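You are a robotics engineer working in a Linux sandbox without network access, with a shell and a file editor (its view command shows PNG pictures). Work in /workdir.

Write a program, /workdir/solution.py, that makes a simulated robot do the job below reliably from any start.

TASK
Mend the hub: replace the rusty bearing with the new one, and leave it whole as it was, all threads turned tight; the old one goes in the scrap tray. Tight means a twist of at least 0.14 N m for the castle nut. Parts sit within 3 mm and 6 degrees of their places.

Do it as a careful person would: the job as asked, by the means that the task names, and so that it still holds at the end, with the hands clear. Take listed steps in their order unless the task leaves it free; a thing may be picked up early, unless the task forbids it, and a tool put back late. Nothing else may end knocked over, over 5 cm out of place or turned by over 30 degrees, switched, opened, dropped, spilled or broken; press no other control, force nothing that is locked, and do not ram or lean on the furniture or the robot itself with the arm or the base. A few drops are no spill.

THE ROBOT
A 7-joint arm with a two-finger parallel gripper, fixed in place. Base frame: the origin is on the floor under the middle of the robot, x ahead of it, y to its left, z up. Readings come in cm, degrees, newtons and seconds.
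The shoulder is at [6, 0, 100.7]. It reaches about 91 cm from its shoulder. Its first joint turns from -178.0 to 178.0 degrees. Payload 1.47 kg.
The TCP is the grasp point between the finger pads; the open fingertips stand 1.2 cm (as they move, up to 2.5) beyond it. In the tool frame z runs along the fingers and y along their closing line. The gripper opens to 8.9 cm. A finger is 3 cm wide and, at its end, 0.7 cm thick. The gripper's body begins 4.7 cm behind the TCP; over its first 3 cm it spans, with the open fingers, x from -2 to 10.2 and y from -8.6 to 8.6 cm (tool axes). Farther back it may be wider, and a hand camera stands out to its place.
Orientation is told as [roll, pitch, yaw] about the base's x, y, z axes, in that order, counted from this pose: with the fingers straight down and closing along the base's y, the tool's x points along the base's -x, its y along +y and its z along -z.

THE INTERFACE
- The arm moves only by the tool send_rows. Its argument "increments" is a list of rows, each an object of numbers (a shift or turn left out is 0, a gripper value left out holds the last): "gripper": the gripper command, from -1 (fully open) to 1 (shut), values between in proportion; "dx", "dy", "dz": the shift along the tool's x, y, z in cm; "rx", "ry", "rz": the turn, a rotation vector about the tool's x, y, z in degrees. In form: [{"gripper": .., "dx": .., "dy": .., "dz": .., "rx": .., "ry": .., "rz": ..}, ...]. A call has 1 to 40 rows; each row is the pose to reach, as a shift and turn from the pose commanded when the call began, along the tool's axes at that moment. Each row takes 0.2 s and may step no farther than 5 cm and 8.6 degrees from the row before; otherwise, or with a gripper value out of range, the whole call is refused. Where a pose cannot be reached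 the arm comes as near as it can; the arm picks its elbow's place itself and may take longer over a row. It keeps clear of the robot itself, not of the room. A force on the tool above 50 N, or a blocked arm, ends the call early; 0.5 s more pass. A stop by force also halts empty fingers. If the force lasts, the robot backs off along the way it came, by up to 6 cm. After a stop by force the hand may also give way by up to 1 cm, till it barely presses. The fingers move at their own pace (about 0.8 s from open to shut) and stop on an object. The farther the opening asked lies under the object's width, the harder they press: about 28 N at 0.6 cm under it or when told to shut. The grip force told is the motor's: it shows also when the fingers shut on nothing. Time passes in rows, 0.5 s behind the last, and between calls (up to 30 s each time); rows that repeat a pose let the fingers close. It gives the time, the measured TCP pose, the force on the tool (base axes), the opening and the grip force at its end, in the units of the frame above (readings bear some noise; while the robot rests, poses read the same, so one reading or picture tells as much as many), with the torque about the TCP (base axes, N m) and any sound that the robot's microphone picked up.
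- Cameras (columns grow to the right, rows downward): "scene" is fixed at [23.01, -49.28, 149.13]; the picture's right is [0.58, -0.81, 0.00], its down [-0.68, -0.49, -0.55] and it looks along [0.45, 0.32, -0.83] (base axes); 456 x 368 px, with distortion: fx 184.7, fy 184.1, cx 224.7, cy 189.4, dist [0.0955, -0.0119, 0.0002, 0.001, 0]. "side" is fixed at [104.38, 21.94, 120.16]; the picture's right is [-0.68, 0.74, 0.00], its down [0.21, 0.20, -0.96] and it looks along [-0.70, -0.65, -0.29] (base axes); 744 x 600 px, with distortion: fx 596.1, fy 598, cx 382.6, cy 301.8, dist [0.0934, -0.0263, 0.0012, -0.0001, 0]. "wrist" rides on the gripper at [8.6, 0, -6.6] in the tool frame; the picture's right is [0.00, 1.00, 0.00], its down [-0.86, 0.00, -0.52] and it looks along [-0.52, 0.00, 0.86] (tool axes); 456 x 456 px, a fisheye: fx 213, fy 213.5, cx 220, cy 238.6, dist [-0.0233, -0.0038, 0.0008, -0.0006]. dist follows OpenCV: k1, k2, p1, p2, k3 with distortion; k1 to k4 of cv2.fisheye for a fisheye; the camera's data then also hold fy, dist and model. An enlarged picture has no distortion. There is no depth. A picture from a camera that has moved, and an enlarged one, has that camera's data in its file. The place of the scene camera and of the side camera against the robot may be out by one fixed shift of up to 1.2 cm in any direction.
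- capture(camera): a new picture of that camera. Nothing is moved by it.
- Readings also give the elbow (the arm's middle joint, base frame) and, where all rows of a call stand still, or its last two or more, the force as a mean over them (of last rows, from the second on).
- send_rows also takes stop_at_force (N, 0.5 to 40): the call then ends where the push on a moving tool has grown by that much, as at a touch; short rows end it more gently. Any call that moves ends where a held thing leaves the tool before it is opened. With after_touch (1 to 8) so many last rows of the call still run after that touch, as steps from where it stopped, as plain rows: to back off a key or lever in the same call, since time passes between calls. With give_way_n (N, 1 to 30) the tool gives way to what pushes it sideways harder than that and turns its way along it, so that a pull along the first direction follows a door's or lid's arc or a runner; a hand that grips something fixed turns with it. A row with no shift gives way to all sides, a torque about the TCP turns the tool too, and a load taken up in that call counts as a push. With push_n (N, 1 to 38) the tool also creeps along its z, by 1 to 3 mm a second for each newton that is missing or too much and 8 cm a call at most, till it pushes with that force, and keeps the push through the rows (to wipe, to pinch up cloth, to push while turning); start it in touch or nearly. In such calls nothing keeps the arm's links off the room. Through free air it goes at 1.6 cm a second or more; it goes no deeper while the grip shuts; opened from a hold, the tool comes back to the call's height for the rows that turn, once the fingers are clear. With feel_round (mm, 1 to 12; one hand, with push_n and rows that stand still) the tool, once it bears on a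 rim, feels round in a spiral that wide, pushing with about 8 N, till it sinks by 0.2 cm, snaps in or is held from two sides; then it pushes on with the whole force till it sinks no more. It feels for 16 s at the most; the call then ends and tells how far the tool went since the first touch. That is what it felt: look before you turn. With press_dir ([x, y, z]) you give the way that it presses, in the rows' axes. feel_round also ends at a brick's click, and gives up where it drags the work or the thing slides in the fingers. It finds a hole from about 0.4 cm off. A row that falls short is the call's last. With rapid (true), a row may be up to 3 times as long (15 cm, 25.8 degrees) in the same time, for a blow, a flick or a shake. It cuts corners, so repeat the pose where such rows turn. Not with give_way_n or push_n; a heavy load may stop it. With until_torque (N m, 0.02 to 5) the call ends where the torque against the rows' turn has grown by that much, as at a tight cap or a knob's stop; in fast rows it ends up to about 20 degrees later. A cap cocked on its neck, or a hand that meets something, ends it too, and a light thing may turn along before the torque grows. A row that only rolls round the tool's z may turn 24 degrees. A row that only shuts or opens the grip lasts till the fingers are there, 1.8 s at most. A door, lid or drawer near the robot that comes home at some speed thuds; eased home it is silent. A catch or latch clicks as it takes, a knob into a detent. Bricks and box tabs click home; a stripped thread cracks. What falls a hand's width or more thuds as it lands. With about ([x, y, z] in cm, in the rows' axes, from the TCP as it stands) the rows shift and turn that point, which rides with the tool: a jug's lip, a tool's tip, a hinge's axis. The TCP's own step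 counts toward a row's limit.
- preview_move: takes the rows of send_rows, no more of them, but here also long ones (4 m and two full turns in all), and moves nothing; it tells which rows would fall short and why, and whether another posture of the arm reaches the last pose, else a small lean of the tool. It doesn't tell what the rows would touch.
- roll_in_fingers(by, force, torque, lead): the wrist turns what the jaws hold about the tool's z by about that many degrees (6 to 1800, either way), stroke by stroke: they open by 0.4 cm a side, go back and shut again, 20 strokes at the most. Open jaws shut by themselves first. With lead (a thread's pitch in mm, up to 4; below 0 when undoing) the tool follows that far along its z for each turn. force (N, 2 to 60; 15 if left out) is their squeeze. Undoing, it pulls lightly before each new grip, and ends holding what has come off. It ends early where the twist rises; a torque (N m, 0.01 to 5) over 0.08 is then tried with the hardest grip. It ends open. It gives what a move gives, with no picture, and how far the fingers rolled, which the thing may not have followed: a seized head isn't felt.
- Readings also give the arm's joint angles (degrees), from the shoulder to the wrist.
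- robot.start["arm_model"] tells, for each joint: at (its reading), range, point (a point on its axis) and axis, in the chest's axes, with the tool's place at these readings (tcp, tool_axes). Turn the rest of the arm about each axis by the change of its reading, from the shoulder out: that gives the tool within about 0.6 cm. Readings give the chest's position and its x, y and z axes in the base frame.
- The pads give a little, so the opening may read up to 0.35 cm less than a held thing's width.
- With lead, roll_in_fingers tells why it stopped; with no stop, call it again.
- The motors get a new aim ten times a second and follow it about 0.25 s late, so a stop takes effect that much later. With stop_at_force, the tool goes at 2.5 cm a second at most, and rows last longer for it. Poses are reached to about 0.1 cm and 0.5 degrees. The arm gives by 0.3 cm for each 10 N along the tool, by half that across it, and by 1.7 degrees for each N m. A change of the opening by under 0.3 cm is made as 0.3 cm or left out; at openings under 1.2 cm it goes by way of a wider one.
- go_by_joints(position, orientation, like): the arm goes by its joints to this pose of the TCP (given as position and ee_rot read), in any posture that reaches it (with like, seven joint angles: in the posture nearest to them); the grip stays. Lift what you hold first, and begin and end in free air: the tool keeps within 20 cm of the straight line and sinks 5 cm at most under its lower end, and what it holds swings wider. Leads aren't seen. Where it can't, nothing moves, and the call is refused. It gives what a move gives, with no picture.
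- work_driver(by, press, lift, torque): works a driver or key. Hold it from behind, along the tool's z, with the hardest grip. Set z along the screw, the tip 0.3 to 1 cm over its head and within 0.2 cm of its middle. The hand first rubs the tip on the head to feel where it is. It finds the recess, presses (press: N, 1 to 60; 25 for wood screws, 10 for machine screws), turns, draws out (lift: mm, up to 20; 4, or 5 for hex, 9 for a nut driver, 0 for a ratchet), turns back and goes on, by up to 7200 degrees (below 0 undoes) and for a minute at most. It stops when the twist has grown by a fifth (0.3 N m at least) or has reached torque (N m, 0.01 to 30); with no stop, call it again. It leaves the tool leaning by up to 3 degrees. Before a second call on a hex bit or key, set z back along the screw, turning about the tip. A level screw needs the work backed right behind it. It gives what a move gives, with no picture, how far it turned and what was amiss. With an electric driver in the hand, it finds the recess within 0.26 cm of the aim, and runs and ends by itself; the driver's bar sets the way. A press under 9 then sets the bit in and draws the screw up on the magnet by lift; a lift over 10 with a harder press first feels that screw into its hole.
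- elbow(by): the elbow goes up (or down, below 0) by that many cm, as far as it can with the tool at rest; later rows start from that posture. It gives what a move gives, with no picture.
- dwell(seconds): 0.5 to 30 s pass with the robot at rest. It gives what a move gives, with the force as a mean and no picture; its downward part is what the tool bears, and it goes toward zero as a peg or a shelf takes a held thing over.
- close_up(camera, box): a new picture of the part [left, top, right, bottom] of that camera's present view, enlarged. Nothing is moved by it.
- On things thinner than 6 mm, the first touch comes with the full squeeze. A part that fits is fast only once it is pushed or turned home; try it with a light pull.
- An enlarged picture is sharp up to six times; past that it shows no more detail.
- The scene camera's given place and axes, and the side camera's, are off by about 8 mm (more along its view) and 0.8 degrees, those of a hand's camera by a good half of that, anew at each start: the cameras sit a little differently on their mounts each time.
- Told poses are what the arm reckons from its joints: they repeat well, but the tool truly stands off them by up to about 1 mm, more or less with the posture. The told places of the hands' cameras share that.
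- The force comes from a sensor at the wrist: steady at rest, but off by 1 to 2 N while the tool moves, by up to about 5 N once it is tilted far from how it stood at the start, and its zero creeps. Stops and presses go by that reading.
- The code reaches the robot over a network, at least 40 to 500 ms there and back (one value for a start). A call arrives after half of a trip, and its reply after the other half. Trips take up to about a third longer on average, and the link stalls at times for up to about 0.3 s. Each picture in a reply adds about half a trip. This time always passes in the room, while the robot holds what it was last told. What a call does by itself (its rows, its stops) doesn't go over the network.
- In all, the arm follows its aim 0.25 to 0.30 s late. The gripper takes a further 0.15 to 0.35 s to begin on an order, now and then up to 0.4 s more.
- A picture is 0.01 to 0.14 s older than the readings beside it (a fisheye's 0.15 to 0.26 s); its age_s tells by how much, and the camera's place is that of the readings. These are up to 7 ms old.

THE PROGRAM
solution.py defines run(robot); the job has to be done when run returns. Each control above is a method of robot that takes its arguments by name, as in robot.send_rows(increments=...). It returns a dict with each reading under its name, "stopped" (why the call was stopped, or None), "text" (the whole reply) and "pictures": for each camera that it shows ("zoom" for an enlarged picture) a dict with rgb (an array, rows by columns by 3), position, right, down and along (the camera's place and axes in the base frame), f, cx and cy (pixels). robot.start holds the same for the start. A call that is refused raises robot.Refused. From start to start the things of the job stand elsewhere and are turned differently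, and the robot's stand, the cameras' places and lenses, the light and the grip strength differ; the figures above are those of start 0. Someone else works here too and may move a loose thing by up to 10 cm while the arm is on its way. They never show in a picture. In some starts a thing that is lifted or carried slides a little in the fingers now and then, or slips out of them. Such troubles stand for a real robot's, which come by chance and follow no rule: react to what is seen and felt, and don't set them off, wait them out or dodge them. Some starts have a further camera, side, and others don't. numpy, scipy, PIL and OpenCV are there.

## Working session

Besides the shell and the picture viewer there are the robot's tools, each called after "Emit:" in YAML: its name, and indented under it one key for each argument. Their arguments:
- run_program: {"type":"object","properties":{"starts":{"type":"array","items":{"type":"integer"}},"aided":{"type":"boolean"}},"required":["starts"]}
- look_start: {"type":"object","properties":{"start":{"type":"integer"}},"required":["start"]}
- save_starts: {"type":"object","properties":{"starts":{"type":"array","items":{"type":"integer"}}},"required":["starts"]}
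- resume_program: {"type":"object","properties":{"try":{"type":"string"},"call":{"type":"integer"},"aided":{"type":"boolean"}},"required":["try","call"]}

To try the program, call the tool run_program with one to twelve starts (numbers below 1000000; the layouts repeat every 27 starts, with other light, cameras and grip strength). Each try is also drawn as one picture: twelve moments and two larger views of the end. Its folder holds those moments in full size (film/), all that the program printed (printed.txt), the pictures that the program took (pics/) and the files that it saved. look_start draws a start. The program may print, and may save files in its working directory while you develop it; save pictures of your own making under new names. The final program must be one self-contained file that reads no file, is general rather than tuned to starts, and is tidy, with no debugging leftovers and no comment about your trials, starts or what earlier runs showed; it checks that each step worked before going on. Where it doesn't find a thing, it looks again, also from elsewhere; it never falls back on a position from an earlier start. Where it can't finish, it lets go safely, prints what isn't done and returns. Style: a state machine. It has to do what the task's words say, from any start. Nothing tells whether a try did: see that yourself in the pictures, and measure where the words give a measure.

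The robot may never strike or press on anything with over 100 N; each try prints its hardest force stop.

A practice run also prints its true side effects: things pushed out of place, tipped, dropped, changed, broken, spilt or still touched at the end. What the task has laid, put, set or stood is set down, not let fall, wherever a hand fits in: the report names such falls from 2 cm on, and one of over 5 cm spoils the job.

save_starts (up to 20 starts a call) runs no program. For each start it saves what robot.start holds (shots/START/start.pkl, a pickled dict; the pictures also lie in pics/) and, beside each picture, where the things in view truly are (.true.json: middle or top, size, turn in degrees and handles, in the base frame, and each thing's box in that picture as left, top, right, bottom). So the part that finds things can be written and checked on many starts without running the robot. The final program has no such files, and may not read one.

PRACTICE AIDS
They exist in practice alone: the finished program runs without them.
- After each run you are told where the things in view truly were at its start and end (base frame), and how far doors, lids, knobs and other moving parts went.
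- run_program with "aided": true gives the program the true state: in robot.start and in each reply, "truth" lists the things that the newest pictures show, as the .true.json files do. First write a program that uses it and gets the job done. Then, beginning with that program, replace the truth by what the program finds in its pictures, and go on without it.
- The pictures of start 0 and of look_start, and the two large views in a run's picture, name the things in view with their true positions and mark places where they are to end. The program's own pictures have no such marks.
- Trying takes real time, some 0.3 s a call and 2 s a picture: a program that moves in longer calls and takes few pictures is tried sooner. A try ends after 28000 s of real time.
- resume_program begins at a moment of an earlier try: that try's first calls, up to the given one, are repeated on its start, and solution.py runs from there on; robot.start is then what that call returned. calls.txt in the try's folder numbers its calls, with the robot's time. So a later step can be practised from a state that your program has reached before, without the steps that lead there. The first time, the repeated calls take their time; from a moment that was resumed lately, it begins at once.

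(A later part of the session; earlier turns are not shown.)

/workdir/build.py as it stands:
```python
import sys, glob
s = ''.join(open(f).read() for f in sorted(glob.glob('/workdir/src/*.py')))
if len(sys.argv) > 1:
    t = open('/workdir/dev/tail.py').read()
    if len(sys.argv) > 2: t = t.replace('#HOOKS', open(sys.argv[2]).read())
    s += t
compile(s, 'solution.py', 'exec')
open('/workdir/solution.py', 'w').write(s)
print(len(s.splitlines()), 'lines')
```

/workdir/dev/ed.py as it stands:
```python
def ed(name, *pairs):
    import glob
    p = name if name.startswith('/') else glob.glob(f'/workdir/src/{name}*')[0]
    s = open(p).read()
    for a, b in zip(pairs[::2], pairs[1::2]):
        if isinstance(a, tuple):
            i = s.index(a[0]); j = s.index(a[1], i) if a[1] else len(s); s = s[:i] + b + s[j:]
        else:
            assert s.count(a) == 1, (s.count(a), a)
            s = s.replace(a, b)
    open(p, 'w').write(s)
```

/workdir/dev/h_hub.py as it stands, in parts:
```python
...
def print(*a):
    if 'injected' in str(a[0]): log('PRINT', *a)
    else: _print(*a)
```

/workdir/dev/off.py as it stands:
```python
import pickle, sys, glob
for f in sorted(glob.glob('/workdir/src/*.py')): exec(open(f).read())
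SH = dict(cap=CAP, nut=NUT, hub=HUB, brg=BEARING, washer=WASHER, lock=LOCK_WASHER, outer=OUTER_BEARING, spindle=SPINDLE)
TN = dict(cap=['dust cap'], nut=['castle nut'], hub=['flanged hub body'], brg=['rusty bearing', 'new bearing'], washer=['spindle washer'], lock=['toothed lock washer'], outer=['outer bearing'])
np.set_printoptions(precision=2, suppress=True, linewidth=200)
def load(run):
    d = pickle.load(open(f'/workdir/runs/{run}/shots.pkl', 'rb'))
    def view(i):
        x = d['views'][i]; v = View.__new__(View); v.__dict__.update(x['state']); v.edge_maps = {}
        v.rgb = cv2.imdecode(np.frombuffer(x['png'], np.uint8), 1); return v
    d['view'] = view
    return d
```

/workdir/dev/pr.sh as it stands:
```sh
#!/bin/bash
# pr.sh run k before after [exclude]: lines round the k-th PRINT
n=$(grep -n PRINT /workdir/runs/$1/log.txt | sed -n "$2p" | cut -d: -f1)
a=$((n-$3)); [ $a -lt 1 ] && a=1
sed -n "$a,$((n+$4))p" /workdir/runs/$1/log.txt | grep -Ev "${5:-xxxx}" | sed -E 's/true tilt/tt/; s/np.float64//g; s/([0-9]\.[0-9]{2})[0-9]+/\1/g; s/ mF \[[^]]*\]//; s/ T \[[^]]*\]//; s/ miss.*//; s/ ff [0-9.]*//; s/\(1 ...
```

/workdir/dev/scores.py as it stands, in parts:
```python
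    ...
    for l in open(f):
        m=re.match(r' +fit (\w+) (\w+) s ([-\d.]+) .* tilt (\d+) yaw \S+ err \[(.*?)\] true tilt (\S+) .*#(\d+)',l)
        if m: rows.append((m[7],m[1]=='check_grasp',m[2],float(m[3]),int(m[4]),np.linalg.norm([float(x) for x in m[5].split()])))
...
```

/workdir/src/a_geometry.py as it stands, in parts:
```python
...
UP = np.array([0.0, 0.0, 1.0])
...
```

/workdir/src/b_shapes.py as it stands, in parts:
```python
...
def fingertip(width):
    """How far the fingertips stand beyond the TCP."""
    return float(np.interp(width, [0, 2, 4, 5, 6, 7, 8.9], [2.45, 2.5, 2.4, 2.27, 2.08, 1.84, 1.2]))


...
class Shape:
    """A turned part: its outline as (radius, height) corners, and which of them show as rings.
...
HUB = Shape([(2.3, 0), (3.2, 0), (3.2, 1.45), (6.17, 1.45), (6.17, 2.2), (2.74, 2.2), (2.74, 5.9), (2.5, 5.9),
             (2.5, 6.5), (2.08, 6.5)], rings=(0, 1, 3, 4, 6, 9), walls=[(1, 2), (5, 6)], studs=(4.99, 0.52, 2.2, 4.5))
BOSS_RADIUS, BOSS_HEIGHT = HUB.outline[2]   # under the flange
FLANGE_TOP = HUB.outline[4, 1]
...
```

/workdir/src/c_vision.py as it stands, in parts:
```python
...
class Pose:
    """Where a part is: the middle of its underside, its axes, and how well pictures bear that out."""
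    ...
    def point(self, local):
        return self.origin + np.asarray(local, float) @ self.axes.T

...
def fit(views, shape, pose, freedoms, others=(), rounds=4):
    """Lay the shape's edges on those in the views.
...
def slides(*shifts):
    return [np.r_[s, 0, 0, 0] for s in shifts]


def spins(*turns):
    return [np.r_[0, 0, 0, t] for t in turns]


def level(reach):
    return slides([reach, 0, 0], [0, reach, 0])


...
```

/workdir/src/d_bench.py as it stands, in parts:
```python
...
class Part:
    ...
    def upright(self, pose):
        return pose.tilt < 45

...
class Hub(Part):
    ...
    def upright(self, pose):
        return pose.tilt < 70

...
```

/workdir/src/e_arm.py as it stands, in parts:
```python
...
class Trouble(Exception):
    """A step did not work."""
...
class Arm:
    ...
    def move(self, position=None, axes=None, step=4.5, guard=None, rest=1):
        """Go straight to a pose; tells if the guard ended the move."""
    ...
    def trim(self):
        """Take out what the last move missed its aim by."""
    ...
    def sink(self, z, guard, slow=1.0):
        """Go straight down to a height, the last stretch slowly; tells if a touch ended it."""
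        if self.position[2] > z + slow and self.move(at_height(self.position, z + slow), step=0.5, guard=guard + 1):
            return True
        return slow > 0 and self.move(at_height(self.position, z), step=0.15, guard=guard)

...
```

```bash
cd /workdir; grep -n PRINT runs/035_start0/log.txt | cut -c1-180; grep -n "pick toothed washer" -A18 runs/035_start0/log.txt | grep -E "TOUCH|send 3 |PRINT|pick" | sed -E 's/ j \[[^]]*\]//; s/ T \[[^]]*\]//' | cut -c1-190 | head -40
```

```text
199:PRINT DROP hub from h 12.9 r 8.7 went [ 0.99 -3.64  6.99] tilt 67 t 421.1
200:PRINT Trouble with lifting the hub off: injected
288:PRINT Trouble with lifting the hub off: the fingers were stopped above the hub
480:PRINT Trouble with lifting the hub off: the hub was not found
549:PRINT Trouble with lifting the hub off: the fingers were stopped above the hub
1010:PRINT Trouble with putting the outer bearing and the washers back: the part slipped out of the fingers
1446:PRINT Trouble with putting the outer bearing and the washers back: the fingers did not close on the toothed washer
1473:PRINT Trouble with putting the outer bearing and the washers back: the arm was stopped: stopped in row 3: the held thing left the tool; the commanded pose is now the measured 
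1500:PRINT Trouble with putting the outer bearing and the washers back: the arm was stopped: stopped in row 3: the held thing left the tool; the commanded pose is now the measured 
1527:PRINT Trouble with putting the outer bearing and the washers back: the arm was stopped: stopped in row 3: the held thing left the tool; the commanded pose is now the measured 
1554:PRINT Trouble with putting the outer bearing and the washers back: the arm was stopped: stopped in row 2: the held thing left the tool; the commanded pose is now the measured 
1583:PRINT Trouble with putting the outer bearing and the washers back: the arm was stopped: stopped in row 3: the held thing left the tool; the commanded pose is now the measured 
1610:PRINT Trouble with putting the outer bearing and the washers back: the arm was stopped: stopped in row 3: the held thing left the tool; the commanded pose is now the measured 
1637:PRINT Trouble with putting the outer bearing and the washers back: the arm was stopped: stopped in row 3: the held thing left the tool; the commanded pose is now the measured 
1666:PRINT Trouble with putting the outer bearing and the washers back: the arm was stopped: stopped in row 2: the held thing left the tool; the commanded pose is now the measured 
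1697:PRINT Trouble with putting the outer bearing and the washers back: the part slipped out of the fingers
1746:PRINT Trouble with putting the outer bearing and the washers back: the arm was stopped: stopped in row 3: the held thing left the tool; the commanded pose is now the measured 
1755:PRINT Not done: putting the outer bearing and the washers back; putting the castle nut back; tightening the castle nut; pressing the dust cap on
1431: > pick toothed washer 0.0 t 1896.4
1443-  send 8 3 t: 1917.6 p [47.82,-26.12,76.89] r [-0.1,25.1,80.5] F [0.0,0.2,1.2] w 3.73 ff 0.3 stopped in row 7: TOUCH 
1445-  send 3  t: 1921.7 p [47.98,-26.16,77.15] r [-0.1,25.1,80.5] F [0.5,-0.3,4.0] mF [-0.14,0.24,4.08] w 2.31 ff 0.2  miss [ 0.16 -0.04  0.2 ]
1446-PRINT Trouble with putting the outer bearing and the washers back: the fingers did not close on the toothed washer
1449-  send 3  t: 1923.4 p [47.83,-26.18,77.03] r [-0.2,25.1,80.4] F [-1.0,-0.4,4.0] mF [-0.66,-0.26,4.29] w 3.56 ff 0.1  miss [ 0.01 -0.06  0.08]
1460: > pick toothed washer 0.0 t 1936.2
1470-  send 8 3 t: 1953.6 p [48.63,-26.44,76.49] r [0.2,-0.1,169.7] F [-0.3,0.2,1.4] w 3.56 ff 0.7 stopped in row 7: TOUCH 
1472-  send 3  t: 1956.7 p [48.6,-26.52,76.76] r [0.3,0.0,169.7] F [0.0,0.6,1.6] mF [-0.45,0.66,3.11] w 2.28 ff 0.0 stopped in row 3: the held thing left the tool; the commanded pose is now 
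1473-PRINT Trouble with putting the outer bearing and the washers back: the arm was stopped: stopped in row 3: the held thing left the tool; the commanded pose is now the measured one
1476-  send 3  t: 1958.5 p [48.6,-26.53,76.76] r [0.3,0.0,169.7] F [0.0,0.2,0.9] mF [-0.12,0.23,0.98] w 3.46 ff 0.1  miss [ 0.   -0.01  0.  ]
1487: > pick toothed washer 0.0 t 1971.0
1497-  send 8 3 t: 1988.3 p [48.59,-27.15,76.48] r [0.0,0.1,171.5] F [0.0,0.3,1.0] w 3.8 ff 0.1 stopped in row 6: TOUCH 
1499-  send 3  t: 1991.4 p [48.64,-27.18,76.77] r [0.0,0.1,171.6] F [0.1,0.3,1.1] mF [-0.3,0.59,2.69] w 2.31 ff 0.0 stopped in row 3: the held thing left the tool; the commanded pose is now 
1500-PRINT Trouble with putting the outer bearing and the washers back: the arm was stopped: stopped in row 3: the held thing left the tool; the commanded pose is now the measured one
1503-  send 3  t: 1993.4 p [48.64,-27.2,76.77] r [-0.1,0.1,171.5] F [0.0,-0.2,0.6] mF [-0.06,0.05,0.89] w 3.53 ff 0.1  miss [ 0.   -0.02  0.  ]
1514: > pick toothed washer 0.0 t 2005.7
1524-  send 8 3 t: 2023.4 p [48.61,-27.76,76.5] r [0.2,-0.1,172.9] F [-0.4,-0.3,1.4] w 3.8 ff 0.1 stopped in row 6: TOUCH 
1526-  send 3  t: 2026.5 p [48.66,-27.83,76.77] r [0.1,0.0,172.9] F [-0.2,0.2,1.3] mF [-0.63,-0.2,3.03] w 2.31 ff 0.2 stopped in row 3: the held thing left the tool; the commanded pose is no
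1527-PRINT Trouble with putting the outer bearing and the washers back: the arm was stopped: stopped in row 3: the held thing left the tool; the commanded pose is now the measured one
1530-  send 3  t: 2028.2 p [48.66,-27.83,76.77] r [0.1,0.0,172.9] F [0.2,-0.1,0.9] mF [0.0,-0.01,0.89] w 3.53 ff 0.3  miss [0. 0. 0.]
1541: > pick toothed washer 0.0 t 2040.6
1551-  send 8 3 t: 2058.2 p [48.57,-27.35,76.53] r [0.3,-0.1,175.2] F [-0.6,0.2,1.2] w 3.53 ff 0.1 stopped in row 7: TOUCH 
1553-  send 3  t: 2061.3 p [48.61,-27.38,76.76] r [0.2,0.0,175.2] F [-0.3,0.3,1.6] mF [-0.76,-0.08,2.81] w 2.28 ff 0.0 stopped in row 2: the held thing left the tool; the commanded pose is n
1554-PRINT Trouble with putting the outer bearing and the washers back: the arm was stopped: stopped in row 2: the held thing left the tool; the commanded pose is now the measured one
1557-  send 3  t: 2063.2 p [48.61,-27.4,76.76] r [0.2,0.0,175.2] F [-0.3,-0.1,0.8] mF [-0.35,0.03,0.97] w 3.46 ff 0.0  miss [ 0.   -0.02  0.  ]
1568: > pick toothed washer 0.0 t 2075.9
1580-  send 8 3 t: 2096.4 p [48.74,-27.03,76.48] r [0.0,0.1,177.0] F [-0.2,-0.2,1.6] w 3.8 ff 0.1 stopped in row 7: TOUCH 
1582-  send 3  t: 2100.0 p [48.7,-27.06,76.74] r [-0.2,0.2,177.1] F [-0.7,0.0,1.7] mF [-0.52,-0.2,3.24] w 2.28 ff 0.1 stopped in row 3: the held thing left the tool; the commanded pose is no
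1583-PRINT Trouble with putting the outer bearing and the washers back: the arm was stopped: stopped in row 3: the held thing left the tool; the commanded pose is now the measured one
1586-  send 3  t: 2101.7 p [48.72,-27.07,76.74] r [-0.1,0.2,177.1] F [-0.2,0.0,0.7] mF [-0.29,-0.08,0.76] w 3.46 ff 0.1  miss [ 0.02 -0.01  0.  ]
1597: > pick toothed washer 0.0 t 2114.5
1607-  send 8 3 t: 2132.1 p [48.75,-26.66,76.52] r [-0.1,-0.3,178.7] F [-0.4,0.0,1.4] w 3.76 ff 0.2 stopped in row 7: TOUCH 
1609-  send 3  t: 2135.6 p [48.77,-26.7,76.77] r [-0.1,-0.1,178.7] F [-0.3,0.5,1.8] mF [-0.55,-0.06,3.27] w 2.28 ff 0.0 stopped in row 3: the held thing left the tool; the commanded pose is 
1610-PRINT Trouble with putting the outer bearing and the washers back: the arm was stopped: stopped in row 3: the held thing left the tool; the commanded pose is now the measured one
1613-  send 3  t: 2137.3 p [48.77,-26.71,76.77] r [-0.1,-0.1,178.7] F [-0.1,0.1,0.9] mF [-0.16,0.19,0.93] w 3.46 ff 0.0  miss [ 0.   -0.01  0.  ]
1624: > pick toothed washer 0.0 t 2150.1
1634-  send 8 3 t: 2168.9 p [48.79,-26.58,76.5] r [-0.2,-0.3,-149.1] F [0.0,0.3,1.1] w 3.8 ff 0.1 stopped in row 6: TOUCH 
1636-  send 3  t: 2171.9 p [48.83,-26.64,76.76] r [-0.1,-0.2,-149.1] F [-0.5,-0.1,1.4] mF [-0.4,-0.18,2.43] w 2.24 ff 0.1 stopped in row 3: the held thing left the tool; the commanded pose i
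1637-PRINT Trouble with putting the outer bearing and the washers back: the arm was stopped: stopped in row 3: the held thing left the tool; the commanded pose is now the measured one
1640-  send 3  t: 2173.7 p [48.83,-26.65,76.76] r [-0.1,-0.2,-149.1] F [-0.3,-0.2,0.6] mF [-0.18,-0.24,0.69] w 3.43 ff 0.1  miss [ 0.   -0.01  0.  ]
```

```bash
cd /workdir; grep -n -E "146[3-9]\.|14(70|71)\." runs/035_start24/calls.txt | cut -c1-200; grep -E "195[0-7]\." runs/035_start0/calls.txt | cut -c1-200
cat > solution.py <<'E'
def run(robot):
    w = robot.start['grip_width']
    g = lambda o: 1 - 2 * o / 8.9
    def show(r): print(r['position'], r['wrist_force'], r['grip_width'], r['finger_force'], r['stopped'])
    show(robot.start)
    show(robot.send_rows(increments=[dict(gripper=g(3.7), dz=0.15)] * 2))
    show(robot.send_rows(increments=[dict(gripper=g(2.3))] * 3))
    show(robot.send_rows(increments=[dict(gripper=g(2.3), dz=-k) for k in (0.5, 1.5, 3, 4, 4)]))
E
```

```text
780:780 1463.9 s send_rows
781:781 1466.2 s send_rows
782:782 1467.3 s send_rows
783:783 1469.2 s send_rows
784:784 1471.3 s send_rows
1027 1951.6 s send_rows
1028 1953.6 s send_rows
1029 1954.8 s send_rows
1030 1956.7 s send_rows
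```

Emit:
resume_program:
  try: "035_start24"
  call: 781

```text
start 24: the program ran to its end; ended at 1461 s after 3 calls; force stops 0; side effects: none; picture: runs/036_start24/film.png
truly, at the start (base frame, cm): new bearing middle [51.1, -48.3, 74.8], turned -43.0 degrees; flanged hub body middle [58.7, -37.5, 80.6], turned -135.0 degrees; dust cap middle [58.7, -37.5, 85.5], turned -135.0 degrees; scrap top [35.2, -53.3, 74.4], turned -156.0 degrees; finned cylinder middle [33.2, -26.2, 77.3], turned -45.0 degrees
truly, at the end (base frame, cm): new bearing middle [58.6, -37.4, 78.2], turned -58.0 degrees; flanged hub body middle [42.2, -7.0, 77.2], turned 134.0 degrees; outer bearing middle [58.7, -37.5, 82.0], turned -156.0 degrees; spindle washer middle [58.7, -37.5, 84.6], turned 134.0 degrees; castle nut middle [37.3, -41.3, 74.8], turned 45.0 degrees; dust cap middle [68.2, -25.1, 76.2], turned -135.0 degrees; rusty bearing middle [35.3, -53.1, 75.2], turned -166.0 degrees; scrap top [35.2, -53.3, 74.4], turned -156.0 degrees; copper head gasket middle [60.2, -4.9, 74.1], turned -125.0 degrees; finned cylinder middle [33.2, -26.2, 77.3], turned -45.0 degrees
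[46.45, -5.82, 82.86] [-0.6, -0.8, -0.3] 3.63 0.1 stopped in row 3: the force on the tool changed by as much as was asked; the commanded pose now lies on the row's line, as far along as the tool got
[46.47, -5.81, 82.86] [-0.4, -0.5, 1.8] 3.63 0.5 None
[46.51, -5.92, 82.98] [-2.0, -2.4, 5.7] 2.29 1.5 None
[46.45, -5.8, 86.75] [-0.6, -1.1, -1.1] 2.26 0.0 None
```

Emit:
resume_program:
  try: "035_start0"
  call: 1028

```text
start 0: the program ran to its end; ended at 1953 s after 3 calls; force stops 0; side effects: th lock is still touched; picture: runs/037_start0/film.png
truly, at the start (base frame, cm): new bearing middle [46.5, -39.4, 74.8], turned -29.0 degrees; flanged hub body middle [62.2, -41.0, 80.6], turned -135.0 degrees; dust cap middle [62.2, -41.0, 85.5], turned -135.0 degrees; scrap top [49.9, -55.8, 74.4], turned -151.0 degrees; copper head gasket middle [63.7, -8.4, 74.1], turned -125.0 degrees
truly, at the end (base frame, cm): new bearing middle [62.2, -41.0, 78.2], turned 76.0 degrees; flanged hub body middle [62.1, -40.9, 80.6], turned -46.0 degrees; outer bearing middle [62.2, -41.0, 84.0], turned -179.0 degrees; spindle washer middle [57.1, -18.7, 74.1], turned 5.0 degrees; toothed lock washer middle [47.8, -26.3, 77.9], turned 25.0 degrees; castle nut middle [36.7, -53.0, 74.8], turned -135.0 degrees; dust cap middle [32.3, -46.0, 76.2], turned -134.0 degrees; rusty bearing middle [48.7, -56.5, 75.2], turned -104.0 degrees; scrap top [49.9, -55.8, 74.4], turned -151.0 degrees; finned cylinder middle [36.8, -29.7, 77.3], turned -45.0 degrees; copper head gasket middle [63.7, -8.4, 74.1], turned -125.0 degrees; scrap tray middle [49.9, -55.8, 75.5], turned -151.0 degrees
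[48.62, -26.49, 76.49] [-0.3, 0.0, 1.4] 3.8 0.1 stopped in row 6: the force on the tool changed by as much as was asked; the commanded pose now lies on the row's line, as far along as the tool got
[48.63, -26.5, 76.48] [-0.3, -0.3, 3.1] 3.8 0.2 None
[48.67, -26.5, 76.56] [0.1, 0.6, 5.2] 3.04 26.7 None
[48.58, -26.46, 80.29] [-0.1, -0.1, 0.7] 3.04 26.6 None
```

```bash
cd /workdir; sed -n '940,1430p' runs/035_start0/log.txt | grep -E "PRINT|STATE|> (pick|search|look_from|mount|release|examine)|fit (fit_turned|best|look)" | sed -E 's/true tilt/tt/; s/np.float64//g; s/ +/ /g' | cut -c1-150 | awk '!/fit best/ || !p {print} {p=/fit best/}' | head -90
```

```text
 fit look spindle s 0.526 [ 62.26 -41.04 74.11] moved [ 0.02 -0.03 0. ] tilt 0 yaw 0 #124
 fit fit_turned outer s 0.197 [ 62.24 -41.03 82.47] moved [-0.02 0.01 -1.14] tilt 0 yaw 0 err [ 5.54 -15.83 8.52] tt 180 yaw 114.0 #124
 > examine outer bearing [ 56.78 -25.54 74.51] t 1347.2
 fit best outer s 0.191 [ 56.41 -25.02 74.67] moved [-0.37 0.52 0.15] tilt 0 yaw 1 err [-0.29 0.18 0.72] tt 180 yaw 114.0 #129
 > pick outer bearing 0.0 t 1373.3
 fit fit_turned outer s 0.388 [ 56.69 -25.05 75.64] moved [0.03 0.05 0. ] tilt 176 yaw -175 err [ 0.04 0.12 -0. ] tt 180 yaw 114.0 #132
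PRINT Trouble with putting the outer bearing and the washers back: the part slipped out of the fingers
STATE recover the part slipped out of the fingers t 1405.8
STATE complete_stack t 1415.0
 > look_from_above spindle washer Pose[ 62.24 -41.01 85.01] t 1415.0
 fit look spindle s 0.581 [ 62.27 -40.99 74.11] moved [0.03 0.02 0. ] tilt 0 yaw 0 #134
 fit fit_turned washer s 0.310 [ 62.3 -41.03 83.8 ] moved [ 0.03 -0.04 -1.21] tilt 0 yaw 0 err [ 5.1 -22.33 9.85] tt 0 yaw 5.0 #134
 fit look spindle s 0.520 [ 62.27 -41.04 74.11] moved [ 0.02 -0.03 0. ] tilt 0 yaw 0 #135
 fit fit_turned washer s 0.317 [ 62.3 -41.06 83.75] moved [ 0.04 -0.03 -1.26] tilt 0 yaw 0 err [ 5.1 -22.36 9.8 ] tt 0 yaw 5.0 #135
 > look_from_above toothed washer Pose[ 62.24 -41.01 85.31] t 1430.0
 fit look spindle s 0.589 [ 62.25 -41.03 74.11] moved [ 0. -0.03 0. ] tilt 0 yaw 0 #136
 fit best lock s 0.120 [ 62.32 -41.14 84.1 ] moved [ 0.07 -0.1 -1.21] tilt 0 yaw -14 err [ 14.62 -14.94 10.1 ] tt 180 yaw 24.0 #136
 fit look spindle s 0.535 [ 62.27 -41.02 74.11] moved [ 0.02 -0.01 0. ] tilt 0 yaw 0 #137
 fit best lock s 0.161 [ 62.27 -41.02 85.22] moved [-0. 0. -0.09] tilt 0 yaw -9 err [ 14.57 -14.82 11.22] tt 180 yaw 24.0 #137
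 > search outer bearing t 1448.5
 > examine outer bearing [ 53.28 -31.54 74.11] t 1448.5
 fit best outer s 0.040 [ 52.3 -33.8 74.84] moved [-0.98 -2.25 0.72] tilt 0 yaw -7 err [-3.2 1.1 0.89] tt 180 yaw 168.0 #138
 > examine outer bearing [ 55.78 -35.04 74.51] t 1486.0
 fit best outer s 0.202 [ 56.08 -34.7 74.13] moved [ 0.29 0.35 -0.38] tilt 0 yaw 0 err [0.58 0.2 0.18] tt 180 yaw 168.0 #144
 > pick outer bearing 0.0 t 1511.7
 fit fit_turned outer s 0.374 [ 55.41 -34.97 75.78] moved [-0.03 -0.04 0. ] tilt 176 yaw 178 err [-0.04 -0.04 0.13] tt 180 yaw 168.0 #147
 > release t 1572.7
 > pick outer bearing 0.0 t 1579.3
 > search outer bearing t 1579.3
 > examine outer bearing [ 48.78 -42.04 74.11] t 1579.3
 fit best outer s 0.151 [ 48.55 -42.25 74. ] moved [-0.24 -0.21 -0.12] tilt 0 yaw 6 err [ 0.05 -0.05 -1.05] tt 83 yaw 142.0 #152
 fit fit_turned outer s 0.353 [ 47.91 -43.02 75.77] moved [-0.05 -0.04 0. ] tilt 89 yaw 66 err [-0.04 -0.18 -0.11] tt 83 yaw 142.0 #154
 > release t 1642.1
 > pick outer bearing 0.0 t 1648.6
 > search outer bearing t 1648.6
 > examine outer bearing [ 49.78 -38.54 74.11] t 1648.6
 fit best outer s 0.526 [ 49.7 -38.52 73.9 ] moved [-0.08 0.02 -0.22] tilt 0 yaw 1 err [ 0. -0.02 -0.05] tt 0 yaw 173.0 #158
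 fit fit_turned outer s 0.504 [ 49.66 -38.46 73.88] moved [-0.03 0.09 0. ] tilt 1 yaw 2 err [-0.03 0.06 -0.07] tt 0 yaw 173.0 #160
 > mount [ 62.25 -41.01 74.11] 9.2 t 1696.3
 > release t 1724.7
 > look_from_above outer bearing Pose[ 62.25 -41.01 83.31] t 1728.9
 fit look spindle s 0.652 [ 62.29 -41. 74.11] moved [0.05 0.01 0. ] tilt 0 yaw 0 #165
 fit fit_turned outer s 0.419 [ 62.29 -41. 83.27] moved [ 0. -0. -0.05] tilt 0 yaw 2 err [0.09 0. 0.12] tt 0 yaw 173.0 #165
 > search spindle washer t 1734.7
 > look_from_above spindle washer Pose[ 62.25 -41.01 85.31] t 1734.7
 fit look spindle s 0.638 [ 62.28 -41. 74.11] moved [0.03 0.01 0. ] tilt 0 yaw 0 #166
 fit fit_turned washer s 0.263 [ 62.27 -40.98 84.7 ] moved [-0.01 0.02 -0.62] tilt 0 yaw 0 err [ 5.07 -22.28 10.75] tt 0 yaw 5.0 #166
 fit look spindle s 0.496 [ 62.25 -41.04 74.11] moved [ 0. -0.03 0. ] tilt 0 yaw 0 #167
 fit fit_turned washer s 0.332 [ 62.26 -41.05 84.69] moved [ 0.01 -0.01 -0.62] tilt 0 yaw 0 err [ 5.06 -22.35 10.74] tt 0 yaw 5.0 #167
 > examine spindle washer [ 57.28 -19.04 74.51] t 1765.8
 fit best washer s 0.772 [ 57.23 -18.69 73.98] moved [-0.05 0.36 -0.54] tilt 0 yaw 2 err [0.03 0.01 0.03] tt 0 yaw 5.0 #172
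 > pick spindle washer 0.0 t 1784.3
 fit fit_turned washer s 0.701 [ 57.25 -18.64 73.99] moved [0.01 0.05 0. ] tilt 1 yaw 3 err [0.04 0.06 0.04] tt 0 yaw 5.0 #175
 > mount [ 62.25 -41.01 74.11] 10.9 t 1810.7
 > release t 1832.7
 > look_from_above spindle washer Pose[ 62.25 -41.01 85.01] t 1836.5
 fit look spindle s 0.691 [ 62.25 -41.01 74.11] moved [-0. -0.01 0. ] tilt 0 yaw 0 #179
 fit fit_turned washer s 0.770 [ 62.26 -41.03 84.88] moved [ 0.01 -0.02 -0.13] tilt 0 yaw 33 err [-0.04 -0.03 0.03] tt 0 yaw 35.0 #179
 > search toothed washer t 1842.2
 > look_from_above toothed washer Pose[ 62.25 -41.01 85.61] t 1842.2
 fit look spindle s 0.689 [ 62.26 -41. 74.11] moved [0.01 0. 0. ] tilt 0 yaw 0 #180
 fit best lock s 0.179 [ 62.27 -41.02 84.98] moved [ 0.01 -0.02 -0.63] tilt 0 yaw 1 err [ 14.57 -14.82 10.98] tt 180 yaw 24.0 #180
 fit look spindle s 0.528 [ 62.23 -41.04 74.11] moved [-0.02 -0.03 0. ] tilt 0 yaw 0 #181
 fit best lock s 0.178 [ 62.26 -41.06 85.09] moved [ 0.03 -0.02 -0.52] tilt 0 yaw -21 err [ 14.56 -14.86 11.09] tt 180 yaw 24.0 #181
 > examine toothed washer [ 47.78 -26.54 74.51] t 1873.4
 fit best lock s 0.677 [ 47.78 -26.25 73.96] moved [-0.01 0.3 -0.56] tilt 0 yaw 21 err [ 0.08 -0.05 -0.04] tt 180 yaw 24.0 #186
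```

```bash
cd /workdir; cat > /tmp/e.py <<'E'
from ed import ed
ed('b_', "HUB = Shape([(2.3, 0), (3.2, 0), (3.2, 1.45), (6.17, 1.45)", "HUB = Shape([(2.3, 0), (2.76, 0), (2.76, 1.45), (6.17, 1.45)")
ed('g_', """        if not arm.sink(position[2], guard=3):
            arm.trim()
        elif arm.position[2] < position[2] + 0.45 - min(part.grip_height, 0):
            arm.move(arm.position + (0.03 + (fingertip(width) - fingertip(arm.opening)) * -axes[2, 2]) * UP)
        else:
            self.failed_ways.append((position, axes))
            raise Trouble(f'the fingers were stopped above the {part.name}')
        return width
""", """        if not arm.sink(position[2], guard=3):
            arm.trim()
        elif arm.position[2] > position[2] + 0.45 - min(part.grip_height, 0):
            self.failed_ways.append((position, axes))
            raise Trouble(f'the fingers were stopped above the {part.name}')
        elif part.grip_height < 0:  # fingers that do not press on the ground ride over so thin a part
            arm.move(arm.position - 0.15 * UP)
        else:
            arm.move(arm.position + (0.03 + (fingertip(width) - fingertip(arm.opening)) * -axes[2, 2]) * UP)
        return width
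""")
ed('f_', """            headings = range(0, 360, 20 if 45 < tilt < 135 else 45) if tilt % 180 else range(0, int(part.period) or 1, 15)
""", """            step = 20 if 45 < tilt < 135 else 45
            headings = range(0, 360, step) if tilt % 180 else range(0, int(part.period) or 1, 15)
""")
E
cd dev; PYTHONPATH=. python /tmp/e.py; cd ..; cat > dev/t14.py <<'E'
exec(open('/workdir/dev/off.py').read())
# fit the boss dimensions on the fallen hub
for run, idx in (('035_start3', (43,44,45,46)),):
    d = load(run)
    views = [d['view'](i) for i in idx]
    f = [f for f in d['views'][45]['fits'] if f[0]=='hub'][-1]
    pose = Pose(f[1], f[2])
    for R in (2.66, 2.74, 2.8, 2.9):
      for r in (2.1, 2.2, 2.3, 2.4):
        sh = Shape([(r, 0), (R, 0), (R, 1.45), (6.17, 1.45), (6.17, 2.2), (2.74, 2.2), (2.74, 5.9), (2.5, 5.9), (2.5, 6.5), (2.08, 6.5)], rings=(0, 1, 2, 3, 4, 6, 9), walls=[(1, 2), (5, 6)], studs=(4.99, 0.52, 2.2, 4.5))
        p = fit(views, sh, pose, level(0.3)+slides(0.3*UP)+spins(*(4*np.eye(3))))
        print(R, r, round(p.score,3), p.origin, round(p.tilt,1))
E
python dev/t14.py
```

```text
2.66 2.1 0.4 [ 49.06 -23.01  80.14] 131.5
2.66 2.2 0.406 [ 49.05 -23.01  80.13] 131.5
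2.66 2.3 0.413 [ 49.05 -23.02  80.14] 131.5
2.66 2.4 0.427 [ 49.06 -23.03  80.14] 131.4
2.74 2.1 0.4 [ 49.05 -23.03  80.16] 131.5
2.74 2.2 0.406 [ 49.05 -23.02  80.15] 131.4
2.74 2.3 0.414 [ 49.05 -23.02  80.15] 131.5
2.74 2.4 0.426 [ 49.05 -23.04  80.16] 131.4
2.8 2.1 0.379 [ 49.05 -23.01  80.14] 131.5
2.8 2.2 0.385 [ 49.05 -23.01  80.14] 131.5
2.8 2.3 0.393 [ 49.04 -23.01  80.14] 131.5
2.8 2.4 0.403 [ 49.05 -23.02  80.13] 131.4
2.9 2.1 0.346 [ 49.04 -23.01  80.14] 131.4
2.9 2.2 0.353 [ 49.04 -23.01  80.14] 131.4
2.9 2.3 0.361 [ 49.04 -23.01  80.13] 131.4
2.9 2.4 0.371 [ 49.05 -23.02  80.14] 131.4
```

```bash
cd /workdir; cat > /tmp/e.py <<'E'
from ed import ed
ed('b_', "HUB = Shape([(2.3, 0), (2.76, 0), (2.76, 1.45), (6.17, 1.45)", "HUB = Shape([(2.42, 0), (2.74, 0), (2.74, 1.45), (6.17, 1.45)",
   "BOSS_RADIUS, BOSS_HEIGHT = HUB.outline[2]   # under the flange\nFLANGE_TOP = HUB.outline[4, 1]\n", "FLANGE_FOOT, FLANGE_TOP = HUB.outline[3:5, 1]\n")
ed('d_', "        return self.width if self.upright(pose) else 2 * BOSS_RADIUS\n", "        return self.width\n",
   "fingertip(2 * BOSS_RADIUS)", "fingertip(self.width)", "pose.point(BOSS_HEIGHT * UP)", "pose.point(FLANGE_FOOT * UP)",
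   "offset = 1.9 * slant", "offset = 1.6 * slant")
E
cd dev; PYTHONPATH=. python /tmp/e.py; cd ..; python build.py dev
```

```text
1826 lines
```

Emit:
run_program:
  starts: [21,14,20,24,101,102,103]
  aided: true

```text
start 21: the program ran to its end; ended at 1006 s after 447 calls; force stops 0; side effects: none; picture: runs/038_start21/film.png
truly, at the start (base frame, cm): new bearing middle [49.0, 3.4, 74.8], turned -53.0 degrees; flanged hub body middle [63.0, 15.0, 80.6], turned -90.0 degrees; dust cap middle [63.0, 15.0, 85.5], turned -90.0 degrees; scrap top [60.7, -10.2, 74.4], turned -4.0 degrees; scrap tray middle [60.7, -10.2, 75.5], turned -4.0 degrees
truly, at the end (base frame, cm): new bearing middle [63.0, 14.9, 78.2], turned -158.0 degrees; flanged hub body middle [63.0, 15.0, 80.6], turned -90.0 degrees; dust cap middle [63.0, 15.0, 85.5], turned -89.0 degrees; rusty bearing middle [60.9, -10.0, 75.2], turned 0.0 degrees; scrap top [60.7, -10.2, 74.4], turned -4.0 degrees; finned cylinder middle [37.0, 5.0, 77.3], turned 0.0 degrees; copper head gasket middle [41.0, 39.0, 74.1], turned -80.0 degrees
The hub is mended.

start 14: the program ran to its end; ended at 1766 s after 769 calls; force stops 0; side effects: none; picture: runs/038_start14/film.png
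truly, at the start (base frame, cm): new bearing middle [56.6, -21.2, 74.8], turned 90.0 degrees; flanged hub body middle [69.3, -26.9, 80.6], turned -135.0 degrees; dust cap middle [69.3, -26.9, 85.5], turned -135.0 degrees; scrap top [47.7, -42.9, 74.4], turned -140.0 degrees; finned cylinder middle [43.8, -15.6, 77.3], turned -45.0 degrees; scrap tray middle [47.7, -42.9, 75.5], turned -140.0 degrees
truly, at the end (base frame, cm): new bearing middle [69.3, -26.8, 78.2], turned -51.0 degrees; flanged hub body middle [69.4, -26.9, 80.6], turned -137.0 degrees; dust cap middle [69.4, -26.9, 85.5], turned -122.0 degrees; rusty bearing middle [47.8, -43.1, 75.2], turned -133.0 degrees; scrap top [47.7, -42.9, 74.4], turned -140.0 degrees; finned cylinder middle [43.8, -15.6, 77.3], turned -45.0 degrees; copper head gasket middle [70.7, 5.7, 74.1], turned -125.0 degrees
Trouble with seating the new bearing: the part slipped out of the fingers
Trouble with seating the new bearing: the part slipped out of the fingers
Trouble with seating the new bearing: the fingers did not close on the new bearing
Trouble with putting the castle nut back: the fingers did not close on the castle nut
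The hub is mended.

start 20: the program ran to its end; ended at 1164 s after 490 calls; force stops 0; side effects: none; picture: runs/038_start20/film.png
truly, at the start (base frame, cm): new bearing middle [47.6, -2.3, 74.8], turned 4.0 degrees; flanged hub body middle [63.0, 20.0, 80.6], turned -90.0 degrees; dust cap middle [63.0, 20.0, 85.5], turned -90.0 degrees; scrap top [60.9, 2.3, 74.4], turned 101.0 degrees; finned cylinder middle [37.0, 10.0, 77.3], turned 0.0 degrees; scrap tray middle [60.9, 2.3, 75.5], turned 101.0 degrees
truly, at the end (base frame, cm): new bearing middle [63.1, 20.0, 78.2], turned -25.0 degrees; flanged hub body middle [63.1, 20.0, 80.6], turned -91.0 degrees; dust cap middle [63.1, 20.0, 85.5], turned -90.0 degrees; rusty bearing middle [61.0, 2.3, 75.2], turned -88.0 degrees; scrap top [60.9, 2.3, 74.4], turned 101.0 degrees; finned cylinder middle [37.0, 10.0, 77.3], turned 0.0 degrees; copper head gasket middle [41.0, 44.0, 74.1], turned -80.0 degrees; scrap tray middle [60.9, 2.3, 75.5], turned 101.0 degrees
Trouble with lifting the hub off: the part slipped out of the fingers
The hub is mended.

start 24: the program ran to its end; ended at 1391 s after 670 calls; force stops 0; side effects: none; picture: runs/038_start24/film.png
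truly, at the start (base frame, cm): new bearing middle [51.1, -48.3, 74.8], turned -43.0 degrees; flanged hub body middle [58.7, -37.5, 80.6], turned -135.0 degrees; dust cap middle [58.7, -37.5, 85.5], turned -135.0 degrees; scrap top [35.2, -53.3, 74.4], turned -156.0 degrees; finned cylinder middle [33.2, -26.2, 77.3], turned -45.0 degrees
truly, at the end (base frame, cm): new bearing middle [58.7, -37.5, 78.2], turned -27.0 degrees; flanged hub body middle [58.7, -37.6, 80.6], turned -135.0 degrees; dust cap middle [58.7, -37.6, 85.5], turned -136.0 degrees; rusty bearing middle [35.3, -53.3, 75.2], turned -135.0 degrees; scrap top [35.2, -53.3, 74.4], turned -156.0 degrees; finned cylinder middle [33.2, -26.2, 77.3], turned -45.0 degrees; copper head gasket middle [60.1, -4.9, 74.1], turned -125.0 degrees
Trouble with seating the new bearing: the new bearing does not go down on the spindle
Trouble with putting the castle nut back: the fingers did not close on the castle nut
The hub is mended.

start 101: the program ran to its end; ended at 1104 s after 479 calls; force stops 0; side effects: none; picture: runs/038_start101/film.png
truly, at the start (base frame, cm): new bearing middle [47.6, -2.3, 74.8], turned 3.0 degrees; flanged hub body middle [63.0, 20.0, 80.6], turned -90.0 degrees; dust cap middle [63.0, 20.0, 85.5], turned -90.0 degrees; scrap top [60.9, 2.3, 74.4], turned 101.0 degrees; finned cylinder middle [37.0, 10.0, 77.3], turned 0.0 degrees; scrap tray middle [60.9, 2.3, 75.5], turned 101.0 degrees
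truly, at the end (base frame, cm): new bearing middle [63.0, 20.0, 78.2], turned -26.0 degrees; flanged hub body middle [63.0, 20.0, 80.6], turned -90.0 degrees; dust cap middle [63.0, 20.0, 85.5], turned -90.0 degrees; rusty bearing middle [60.9, 2.3, 75.2], turned -85.0 degrees; scrap top [60.9, 2.3, 74.4], turned 101.0 degrees; finned cylinder middle [37.0, 10.0, 77.3], turned 0.0 degrees; copper head gasket middle [41.0, 44.0, 74.1], turned -80.0 degrees; scrap tray middle [60.9, 2.3, 75.5], turned 101.0 degrees
The hub is mended.

start 102: the program ran to its end; ended at 1010 s after 471 calls; force stops 0; side effects: none; picture: runs/038_start102/film.png
truly, at the start (base frame, cm): new bearing middle [49.0, 3.4, 74.8], turned -53.0 degrees; flanged hub body middle [63.0, 15.0, 80.6], turned -90.0 degrees; dust cap middle [63.0, 15.0, 85.5], turned -90.0 degrees; scrap top [60.7, -10.2, 74.4], turned -4.0 degrees; finned cylinder middle [37.0, 5.0, 77.3], turned 0.0 degrees; copper head gasket middle [41.0, 39.0, 74.1], turned -80.0 degrees
truly, at the end (base frame, cm): new bearing middle [63.1, 15.0, 78.2], turned -141.0 degrees; flanged hub body middle [63.2, 15.0, 80.6], turned -88.0 degrees; dust cap middle [63.2, 15.0, 85.5], turned -81.0 degrees; rusty bearing middle [60.9, -10.2, 75.2], turned 7.0 degrees; scrap top [60.7, -10.2, 74.4], turned -4.0 degrees; finned cylinder middle [37.0, 5.0, 77.3], turned 0.0 degrees; copper head gasket middle [41.0, 39.0, 74.1], turned -80.0 degrees
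The hub is mended.

start 103: the program ran to its end; ended at 1010 s after 461 calls; force stops 0; side effects: none; picture: runs/038_start103/film.png
truly, at the start (base frame, cm): new bearing middle [55.9, -32.7, 74.8], turned 122.0 degrees; flanged hub body middle [69.3, -26.9, 80.6], turned -135.0 degrees; dust cap middle [69.3, -26.9, 85.5], turned -135.0 degrees; scrap top [49.9, -47.3, 74.4], turned -118.0 degrees; finned cylinder middle [43.8, -15.6, 77.3], turned -45.0 degrees
truly, at the end (base frame, cm): new bearing middle [69.3, -26.9, 78.2], turned 91.0 degrees; flanged hub body middle [69.3, -26.9, 80.6], turned -136.0 degrees; dust cap middle [69.3, -26.9, 85.5], turned -135.0 degrees; rusty bearing middle [49.9, -47.2, 75.2], turned -135.0 degrees; scrap top [49.9, -47.3, 74.4], turned -118.0 degrees; finned cylinder middle [43.8, -15.6, 77.3], turned -45.0 degrees; copper head gasket middle [70.7, 5.7, 74.1], turned -125.0 degrees
The hub is mended.
```

```bash
cd /workdir; W=175 dev/pr.sh 038_start24 1 60 1 "^  send" | tail -48
```

```text
 fit check_grasp brg s 0.56 [ 58.52 -37.43 87.78] moved [-0.02 -0.02 0.06] tilt 1 yaw -2 err [-0.08 -0.02 -0.22] tt 0 yaw -42.0 #58
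 fit check_grasp brg s 0.62 [ 58.51 -37.41 87.79] moved [-0.02 0.02 0.01] tilt 1 yaw -2 err [-0.1 -0.01 -0.21] tt 0 yaw -42.0 #58
 fit check_grasp brg s 0.62 [ 58.51 -37.41 87.79] moved [-0. 0. 0.] tilt 1 yaw -2 err [-0.1 -0.01 -0.21] tt 0 yaw -42.0 #58
 fit check_grasp brg s 0.62 [ 58.51 -37.41 87.79] moved [-0. 0. -0.] tilt 0 yaw -2 err [-0.1 -0.01 -0.21] tt 0 yaw -42.0 #58
 fit see_through_bore spindle s 0.27 [ 58.51 -37.38 74.03] moved [-0.04 0.09 0. ] tilt 0 yaw 0 #58
 fit check_grasp brg s 0.37 [ 58.52 -37.48 84.86] moved [0.01 0.01 0.11] tilt 1 yaw -2 err [-0.09 0.03 -0.04] tt 0 yaw -42.0 #59
 fit check_grasp brg s 0.65 [ 58.57 -37.52 84.66] moved [ 0.05 -0.04 -0.2 ] tilt 1 yaw -2 err [-0.04 -0.01 -0.24] tt 0 yaw -42.0 #59
 fit check_grasp brg s 0.65 [ 58.57 -37.52 84.66] moved [ 0. -0. 0.] tilt 1 yaw -2 err [-0.04 -0.01 -0.24] tt 0 yaw -42.0 #59
 fit check_grasp brg s 0.64 [ 58.57 -37.52 84.66] moved [ 0. -0. -0.] tilt 1 yaw -2 err [-0.04 -0.01 -0.24] tt 0 yaw -42.0 #59
 fit see_through_bore spindle s 0.28 [ 58.48 -37.43 74.03] moved [-0.07 0.04 0. ] tilt 0 yaw 0 #59
 fit check_grasp brg s 0.40 [ 58.59 -37.48 82.04] moved [ 0.01 0.01 -0.03] tilt 1 yaw -2 err [-0.02 -0.07 -0.36] tt 0 yaw -42.0 #60
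 fit check_grasp brg s 0.66 [ 58.56 -37.44 82.14] moved [-0.03 0.04 0.1 ] tilt 1 yaw -2 err [-0.05 -0.03 -0.26] tt 0 yaw -42.0 #60
 fit check_grasp brg s 0.66 [ 58.56 -37.44 82.13] moved [ 0. -0. -0.] tilt 1 yaw -2 err [-0.05 -0.03 -0.27] tt 0 yaw -42.0 #60
 fit check_grasp brg s 0.67 [ 58.55 -37.43 82.14] moved [-0. 0. -0.] tilt 0 yaw -2 err [-0.05 -0.03 -0.26] tt 0 yaw -42.0 #60
 fit see_through_bore spindle s 0.32 [ 58.56 -37.45 74.03] moved [0.01 0.03 0. ] tilt 0 yaw 0 #60
 fit check_grasp brg s 0.60 [ 58.48 -37.49 79.96] moved [-0.01 -0.01 -0.02] tilt 1 yaw -2 err [-0.12 0.01 -0.24] tt 1 yaw -42.0 #61
 fit check_grasp brg s 0.63 [ 58.49 -37.5 80. ] moved [ 0.01 -0.01 0.03] tilt 1 yaw -2 err [-0.11 0. -0.2 ] tt 1 yaw -42.0 #61
 fit check_grasp brg s 0.63 [ 58.49 -37.5 79.99] moved [ 0. -0. -0.] tilt 1 yaw -2 err [-0.11 0. -0.21] tt 1 yaw -42.0 #61
 fit check_grasp brg s 0.61 [ 58.44 -37.45 80.01] moved [-0.05 0.06 0.01] tilt 3 yaw -2 err [-0.13 0.03 -0.2 ] tt 1 yaw -42.0 #61
 fit see_through_bore spindle s 0.26 [ 58.55 -37.43 74.03] moved [0. 0.04 0. ] tilt 0 yaw 0 #61
 fit check_grasp brg s 0.64 [ 58.59 -37.51 78.72] moved [-0.01 -0.01 -0.06] tilt 1 yaw -2 err [-0.03 0. -0.28] tt 0 yaw -43.0 #62
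 fit check_grasp brg s 0.65 [ 58.59 -37.51 78.75] moved [ 0.01 -0.01 0.03] tilt 1 yaw -2 err [-0.02 -0.01 -0.25] tt 0 yaw -43.0 #62
 fit check_grasp brg s 0.65 [ 58.59 -37.51 78.74] moved [ 0.01 -0.01 0.03] tilt 1 yaw -2 err [-0.02 -0. -0.26] tt 0 yaw -43.0 #62
 fit check_grasp brg s 0.65 [ 58.59 -37.51 78.75] moved [ 0. -0. 0.03] tilt 1 yaw -2 err [-0.02 -0. -0.25] tt 0 yaw -43.0 #62
 fit see_through_bore spindle s 0.23 [ 58.49 -37.44 74.03] moved [-0.06 0.03 0. ] tilt 0 yaw 0 #62
 fit check_grasp brg s 0.62 [ 58.57 -37.47 78.38] moved [-0. -0. 0.08] tilt 1 yaw -2 err [-0.03 -0.06 -0.22] tt 0 yaw -42.0 #63
 fit check_grasp brg s 0.62 [ 58.58 -37.47 78.39] moved [ 0. -0. 0.01] tilt 1 yaw -2 err [-0.03 -0.06 -0.21] tt 0 yaw -42.0 #63
 fit check_grasp brg s 0.61 [ 58.49 -37.38 78.38] moved [-0.09 0.09 0. ] tilt 4 yaw -2 err [-0.06 -0.02 -0.22] tt 0 yaw -42.0 #63
 < descend 0.95
 > lift t 666.2
 fit check_grasp brg s 0.55 [ 58.5 -37.42 88.51] moved [-0.01 -0.01 -0.06] tilt 1 yaw -2 err [-0.1 -0.01 -0.19] tt 0 yaw -42.0 #64
 fit check_grasp brg s 0.64 [ 58.52 -37.44 88.49] moved [ 0.02 -0.02 -0.02] tilt 1 yaw -2 err [-0.08 -0.03 -0.21] tt 0 yaw -42.0 #64
 fit check_grasp brg s 0.64 [ 58.52 -37.44 88.49] moved [ 0. 0. -0.] tilt 1 yaw -2 err [-0.08 -0.03 -0.21] tt 0 yaw -42.0 #64
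 fit check_grasp brg s 0.64 [ 58.52 -37.44 88.49] moved [0. 0. 0.] tilt 1 yaw -2 err [-0.08 -0.03 -0.21] tt 0 yaw -42.0 #64
PRINT Trouble with seating the new bearing: the new bearing does not go down on the spindle
STATE recover the new bearing does not go down on the spindle t 670.4
```

```bash
cd /workdir; W=175 dev/pr.sh 038_start14 3 22 14 "fit examine" | tail -30; W=175 dev/pr.sh 038_start14 4 10 0
```

```text
 fit best brg s 0.45 [ 57.59 -22.7 76.14] moved [ 0. -0. -0.] tilt 98 yaw 33 err [-0.07 -0.07 -0.16] tt 97 yaw 61.0 #69
 < examine True
 > choose_way new bearing 52.0 t 831.7
 < choose_way Way(heading=-44.35, tilt=0, spare=1.6)
 send 17 t: 842.2 p [57.75,-23.99,92.03] r [0.0,-0.1,135.7] F [0.0,-0.2,0.2] w 3.74 
 send 18 7 t: 846.6 p [57.7,-23.92,83.58] r [0.0,-0.1,135.7] F [0.2,-0.1,0.5] w 3.74 
 fit fit_turned brg s 0.42 [ 57.54 -22.64 76.14] moved [-0.04 0.06 0. ] tilt 98 yaw 32 err [-0.12 -0.01 -0.16] tt 97 yaw 61.0 #71
 send 2 t: 850.0 p [57.71,-23.92,83.6] r [0.0,-0.1,135.2] F [0.0,0.0,0.3] w 3.74 
 send 13 4 t: 853.5 p [57.64,-23.82,77.59] r [0.0,-0.1,135.3] F [0.5,-0.1,0.2] w 3.74 
 send 8 3 t: 856.0 p [57.65,-23.9,76.61] r [0.0,-0.1,135.2] F [0.0,0.1,0.4] w 3.74 
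 send 4 t: 857.7 p [57.72,-23.98,76.52] r [0.0,-0.1,135.2] F [-0.1,-0.2,0.5] w 3.74 
 send 4 t: 859.4 p [57.81,-23.92,76.63] r [0.0,-0.1,135.7] F [0.1,-0.1,0.4] w 3.74 
 send 4 t: 861.1 p [57.72,-23.97,76.53] r [0.0,-0.1,135.2] F [-0.1,-0.1,0.5] w 3.74 
 send 3 t: 863.1 p [57.68,-23.97,76.55] r [0.0,0.2,135.2] F [0.1,-0.6,0.2] w 1.58 
PRINT Trouble with seating the new bearing: the fingers did not close on the new bearing
STATE recover the fingers did not close on the new bearing t 863.1
 > let_go t 863.1
 send 3 t: 865.0 p [57.68,-23.97,76.55] r [0.0,0.2,135.2] F [0.1,-0.7,0.1] w 2.77 
 send 14 t: 868.8 p [57.64,-23.84,91.95] r [0.0,0.2,135.2] F [-0.1,-0.2,0.3] w 2.77 
 > go_home t 868.8
 send 2 t: 870.1 p [57.63,-23.85,91.93] r [0.0,0.2,135.2] F [0.1,-0.2,0.4] w 2.77 
 send 9 t: 872.9 p [51.51,-9.1,107.86] r [0.0,0.2,135.2] F [0.3,0.0,0.7] w 2.77 
 go_b 0 t: 874.4 p [51.56,-9.25,108.01] r [-0.1,19.7,134.9] F [0.6,0.5,0.5] w 2.77 
STATE seat_new_bearing t 874.4
 > see_axis 52.0 t 874.4
 send 10 t: 877.3 p [64.75,-22.36,91.99] r [0.0,52.1,135.2] F [-0.3,0.1,0.9] w 2.77 
 fit see_axis spindle s 0.43 [ 69.27 -26.89 73.98] moved [-0. 0.03 0. ] tilt 0 yaw 0 #72
 foot [ 69.27 -26.91 73.98] heading -44.94 mount [-1.1 -0.08 0.67 -0.2 0.07 0.32]
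 > pick new bearing 52.0 t 878.8
 send 2 t: 1312.8 p [48.31,-28.52,83.68] r [-0.1,0.4,134.7] F [-0.2,0.6,0.0] w 3.96 
 send 4 t: 1314.6 p [48.32,-28.53,83.8] r [-0.2,-0.1,134.2] F [0.2,-0.1,-0.3] w 3.96 
 send 4 t: 1316.3 p [48.38,-28.49,83.68] r [0.3,-0.2,134.2] F [0.3,-0.3,0.1] w 3.96 
 send 4 t: 1318.1 p [48.27,-28.52,83.8] r [-0.1,0.4,134.2] F [0.2,0.2,0.5] w 3.96 
 send 13 4 t: 1321.6 p [48.25,-28.49,77.83] r [-0.1,0.3,134.2] F [0.2,0.5,0.1] w 3.96 
 send 8 3 t: 1324.1 p [48.29,-28.5,76.79] r [-0.1,0.4,134.2] F [-0.1,-0.1,0.6] w 3.96 
 send 4 t: 1325.8 p [48.3,-28.5,76.8] r [0.3,-0.2,134.2] F [0.3,0.1,0.5] w 3.96 
 send 4 t: 1327.4 p [48.41,-28.49,76.7] r [-0.2,-0.1,134.7] F [-0.1,-0.3,0.6] w 3.96 
 send 4 t: 1329.1 p [48.34,-28.55,76.82] r [-0.2,-0.1,134.2] F [0.5,0.4,0.4] w 3.96 
 send 3 t: 1331.2 p [48.34,-28.55,76.82] r [-0.2,-0.1,134.2] F [0.6,0.5,0.3] w 1.55 
PRINT Trouble with putting the castle nut back: the fingers did not close on the castle nut
```

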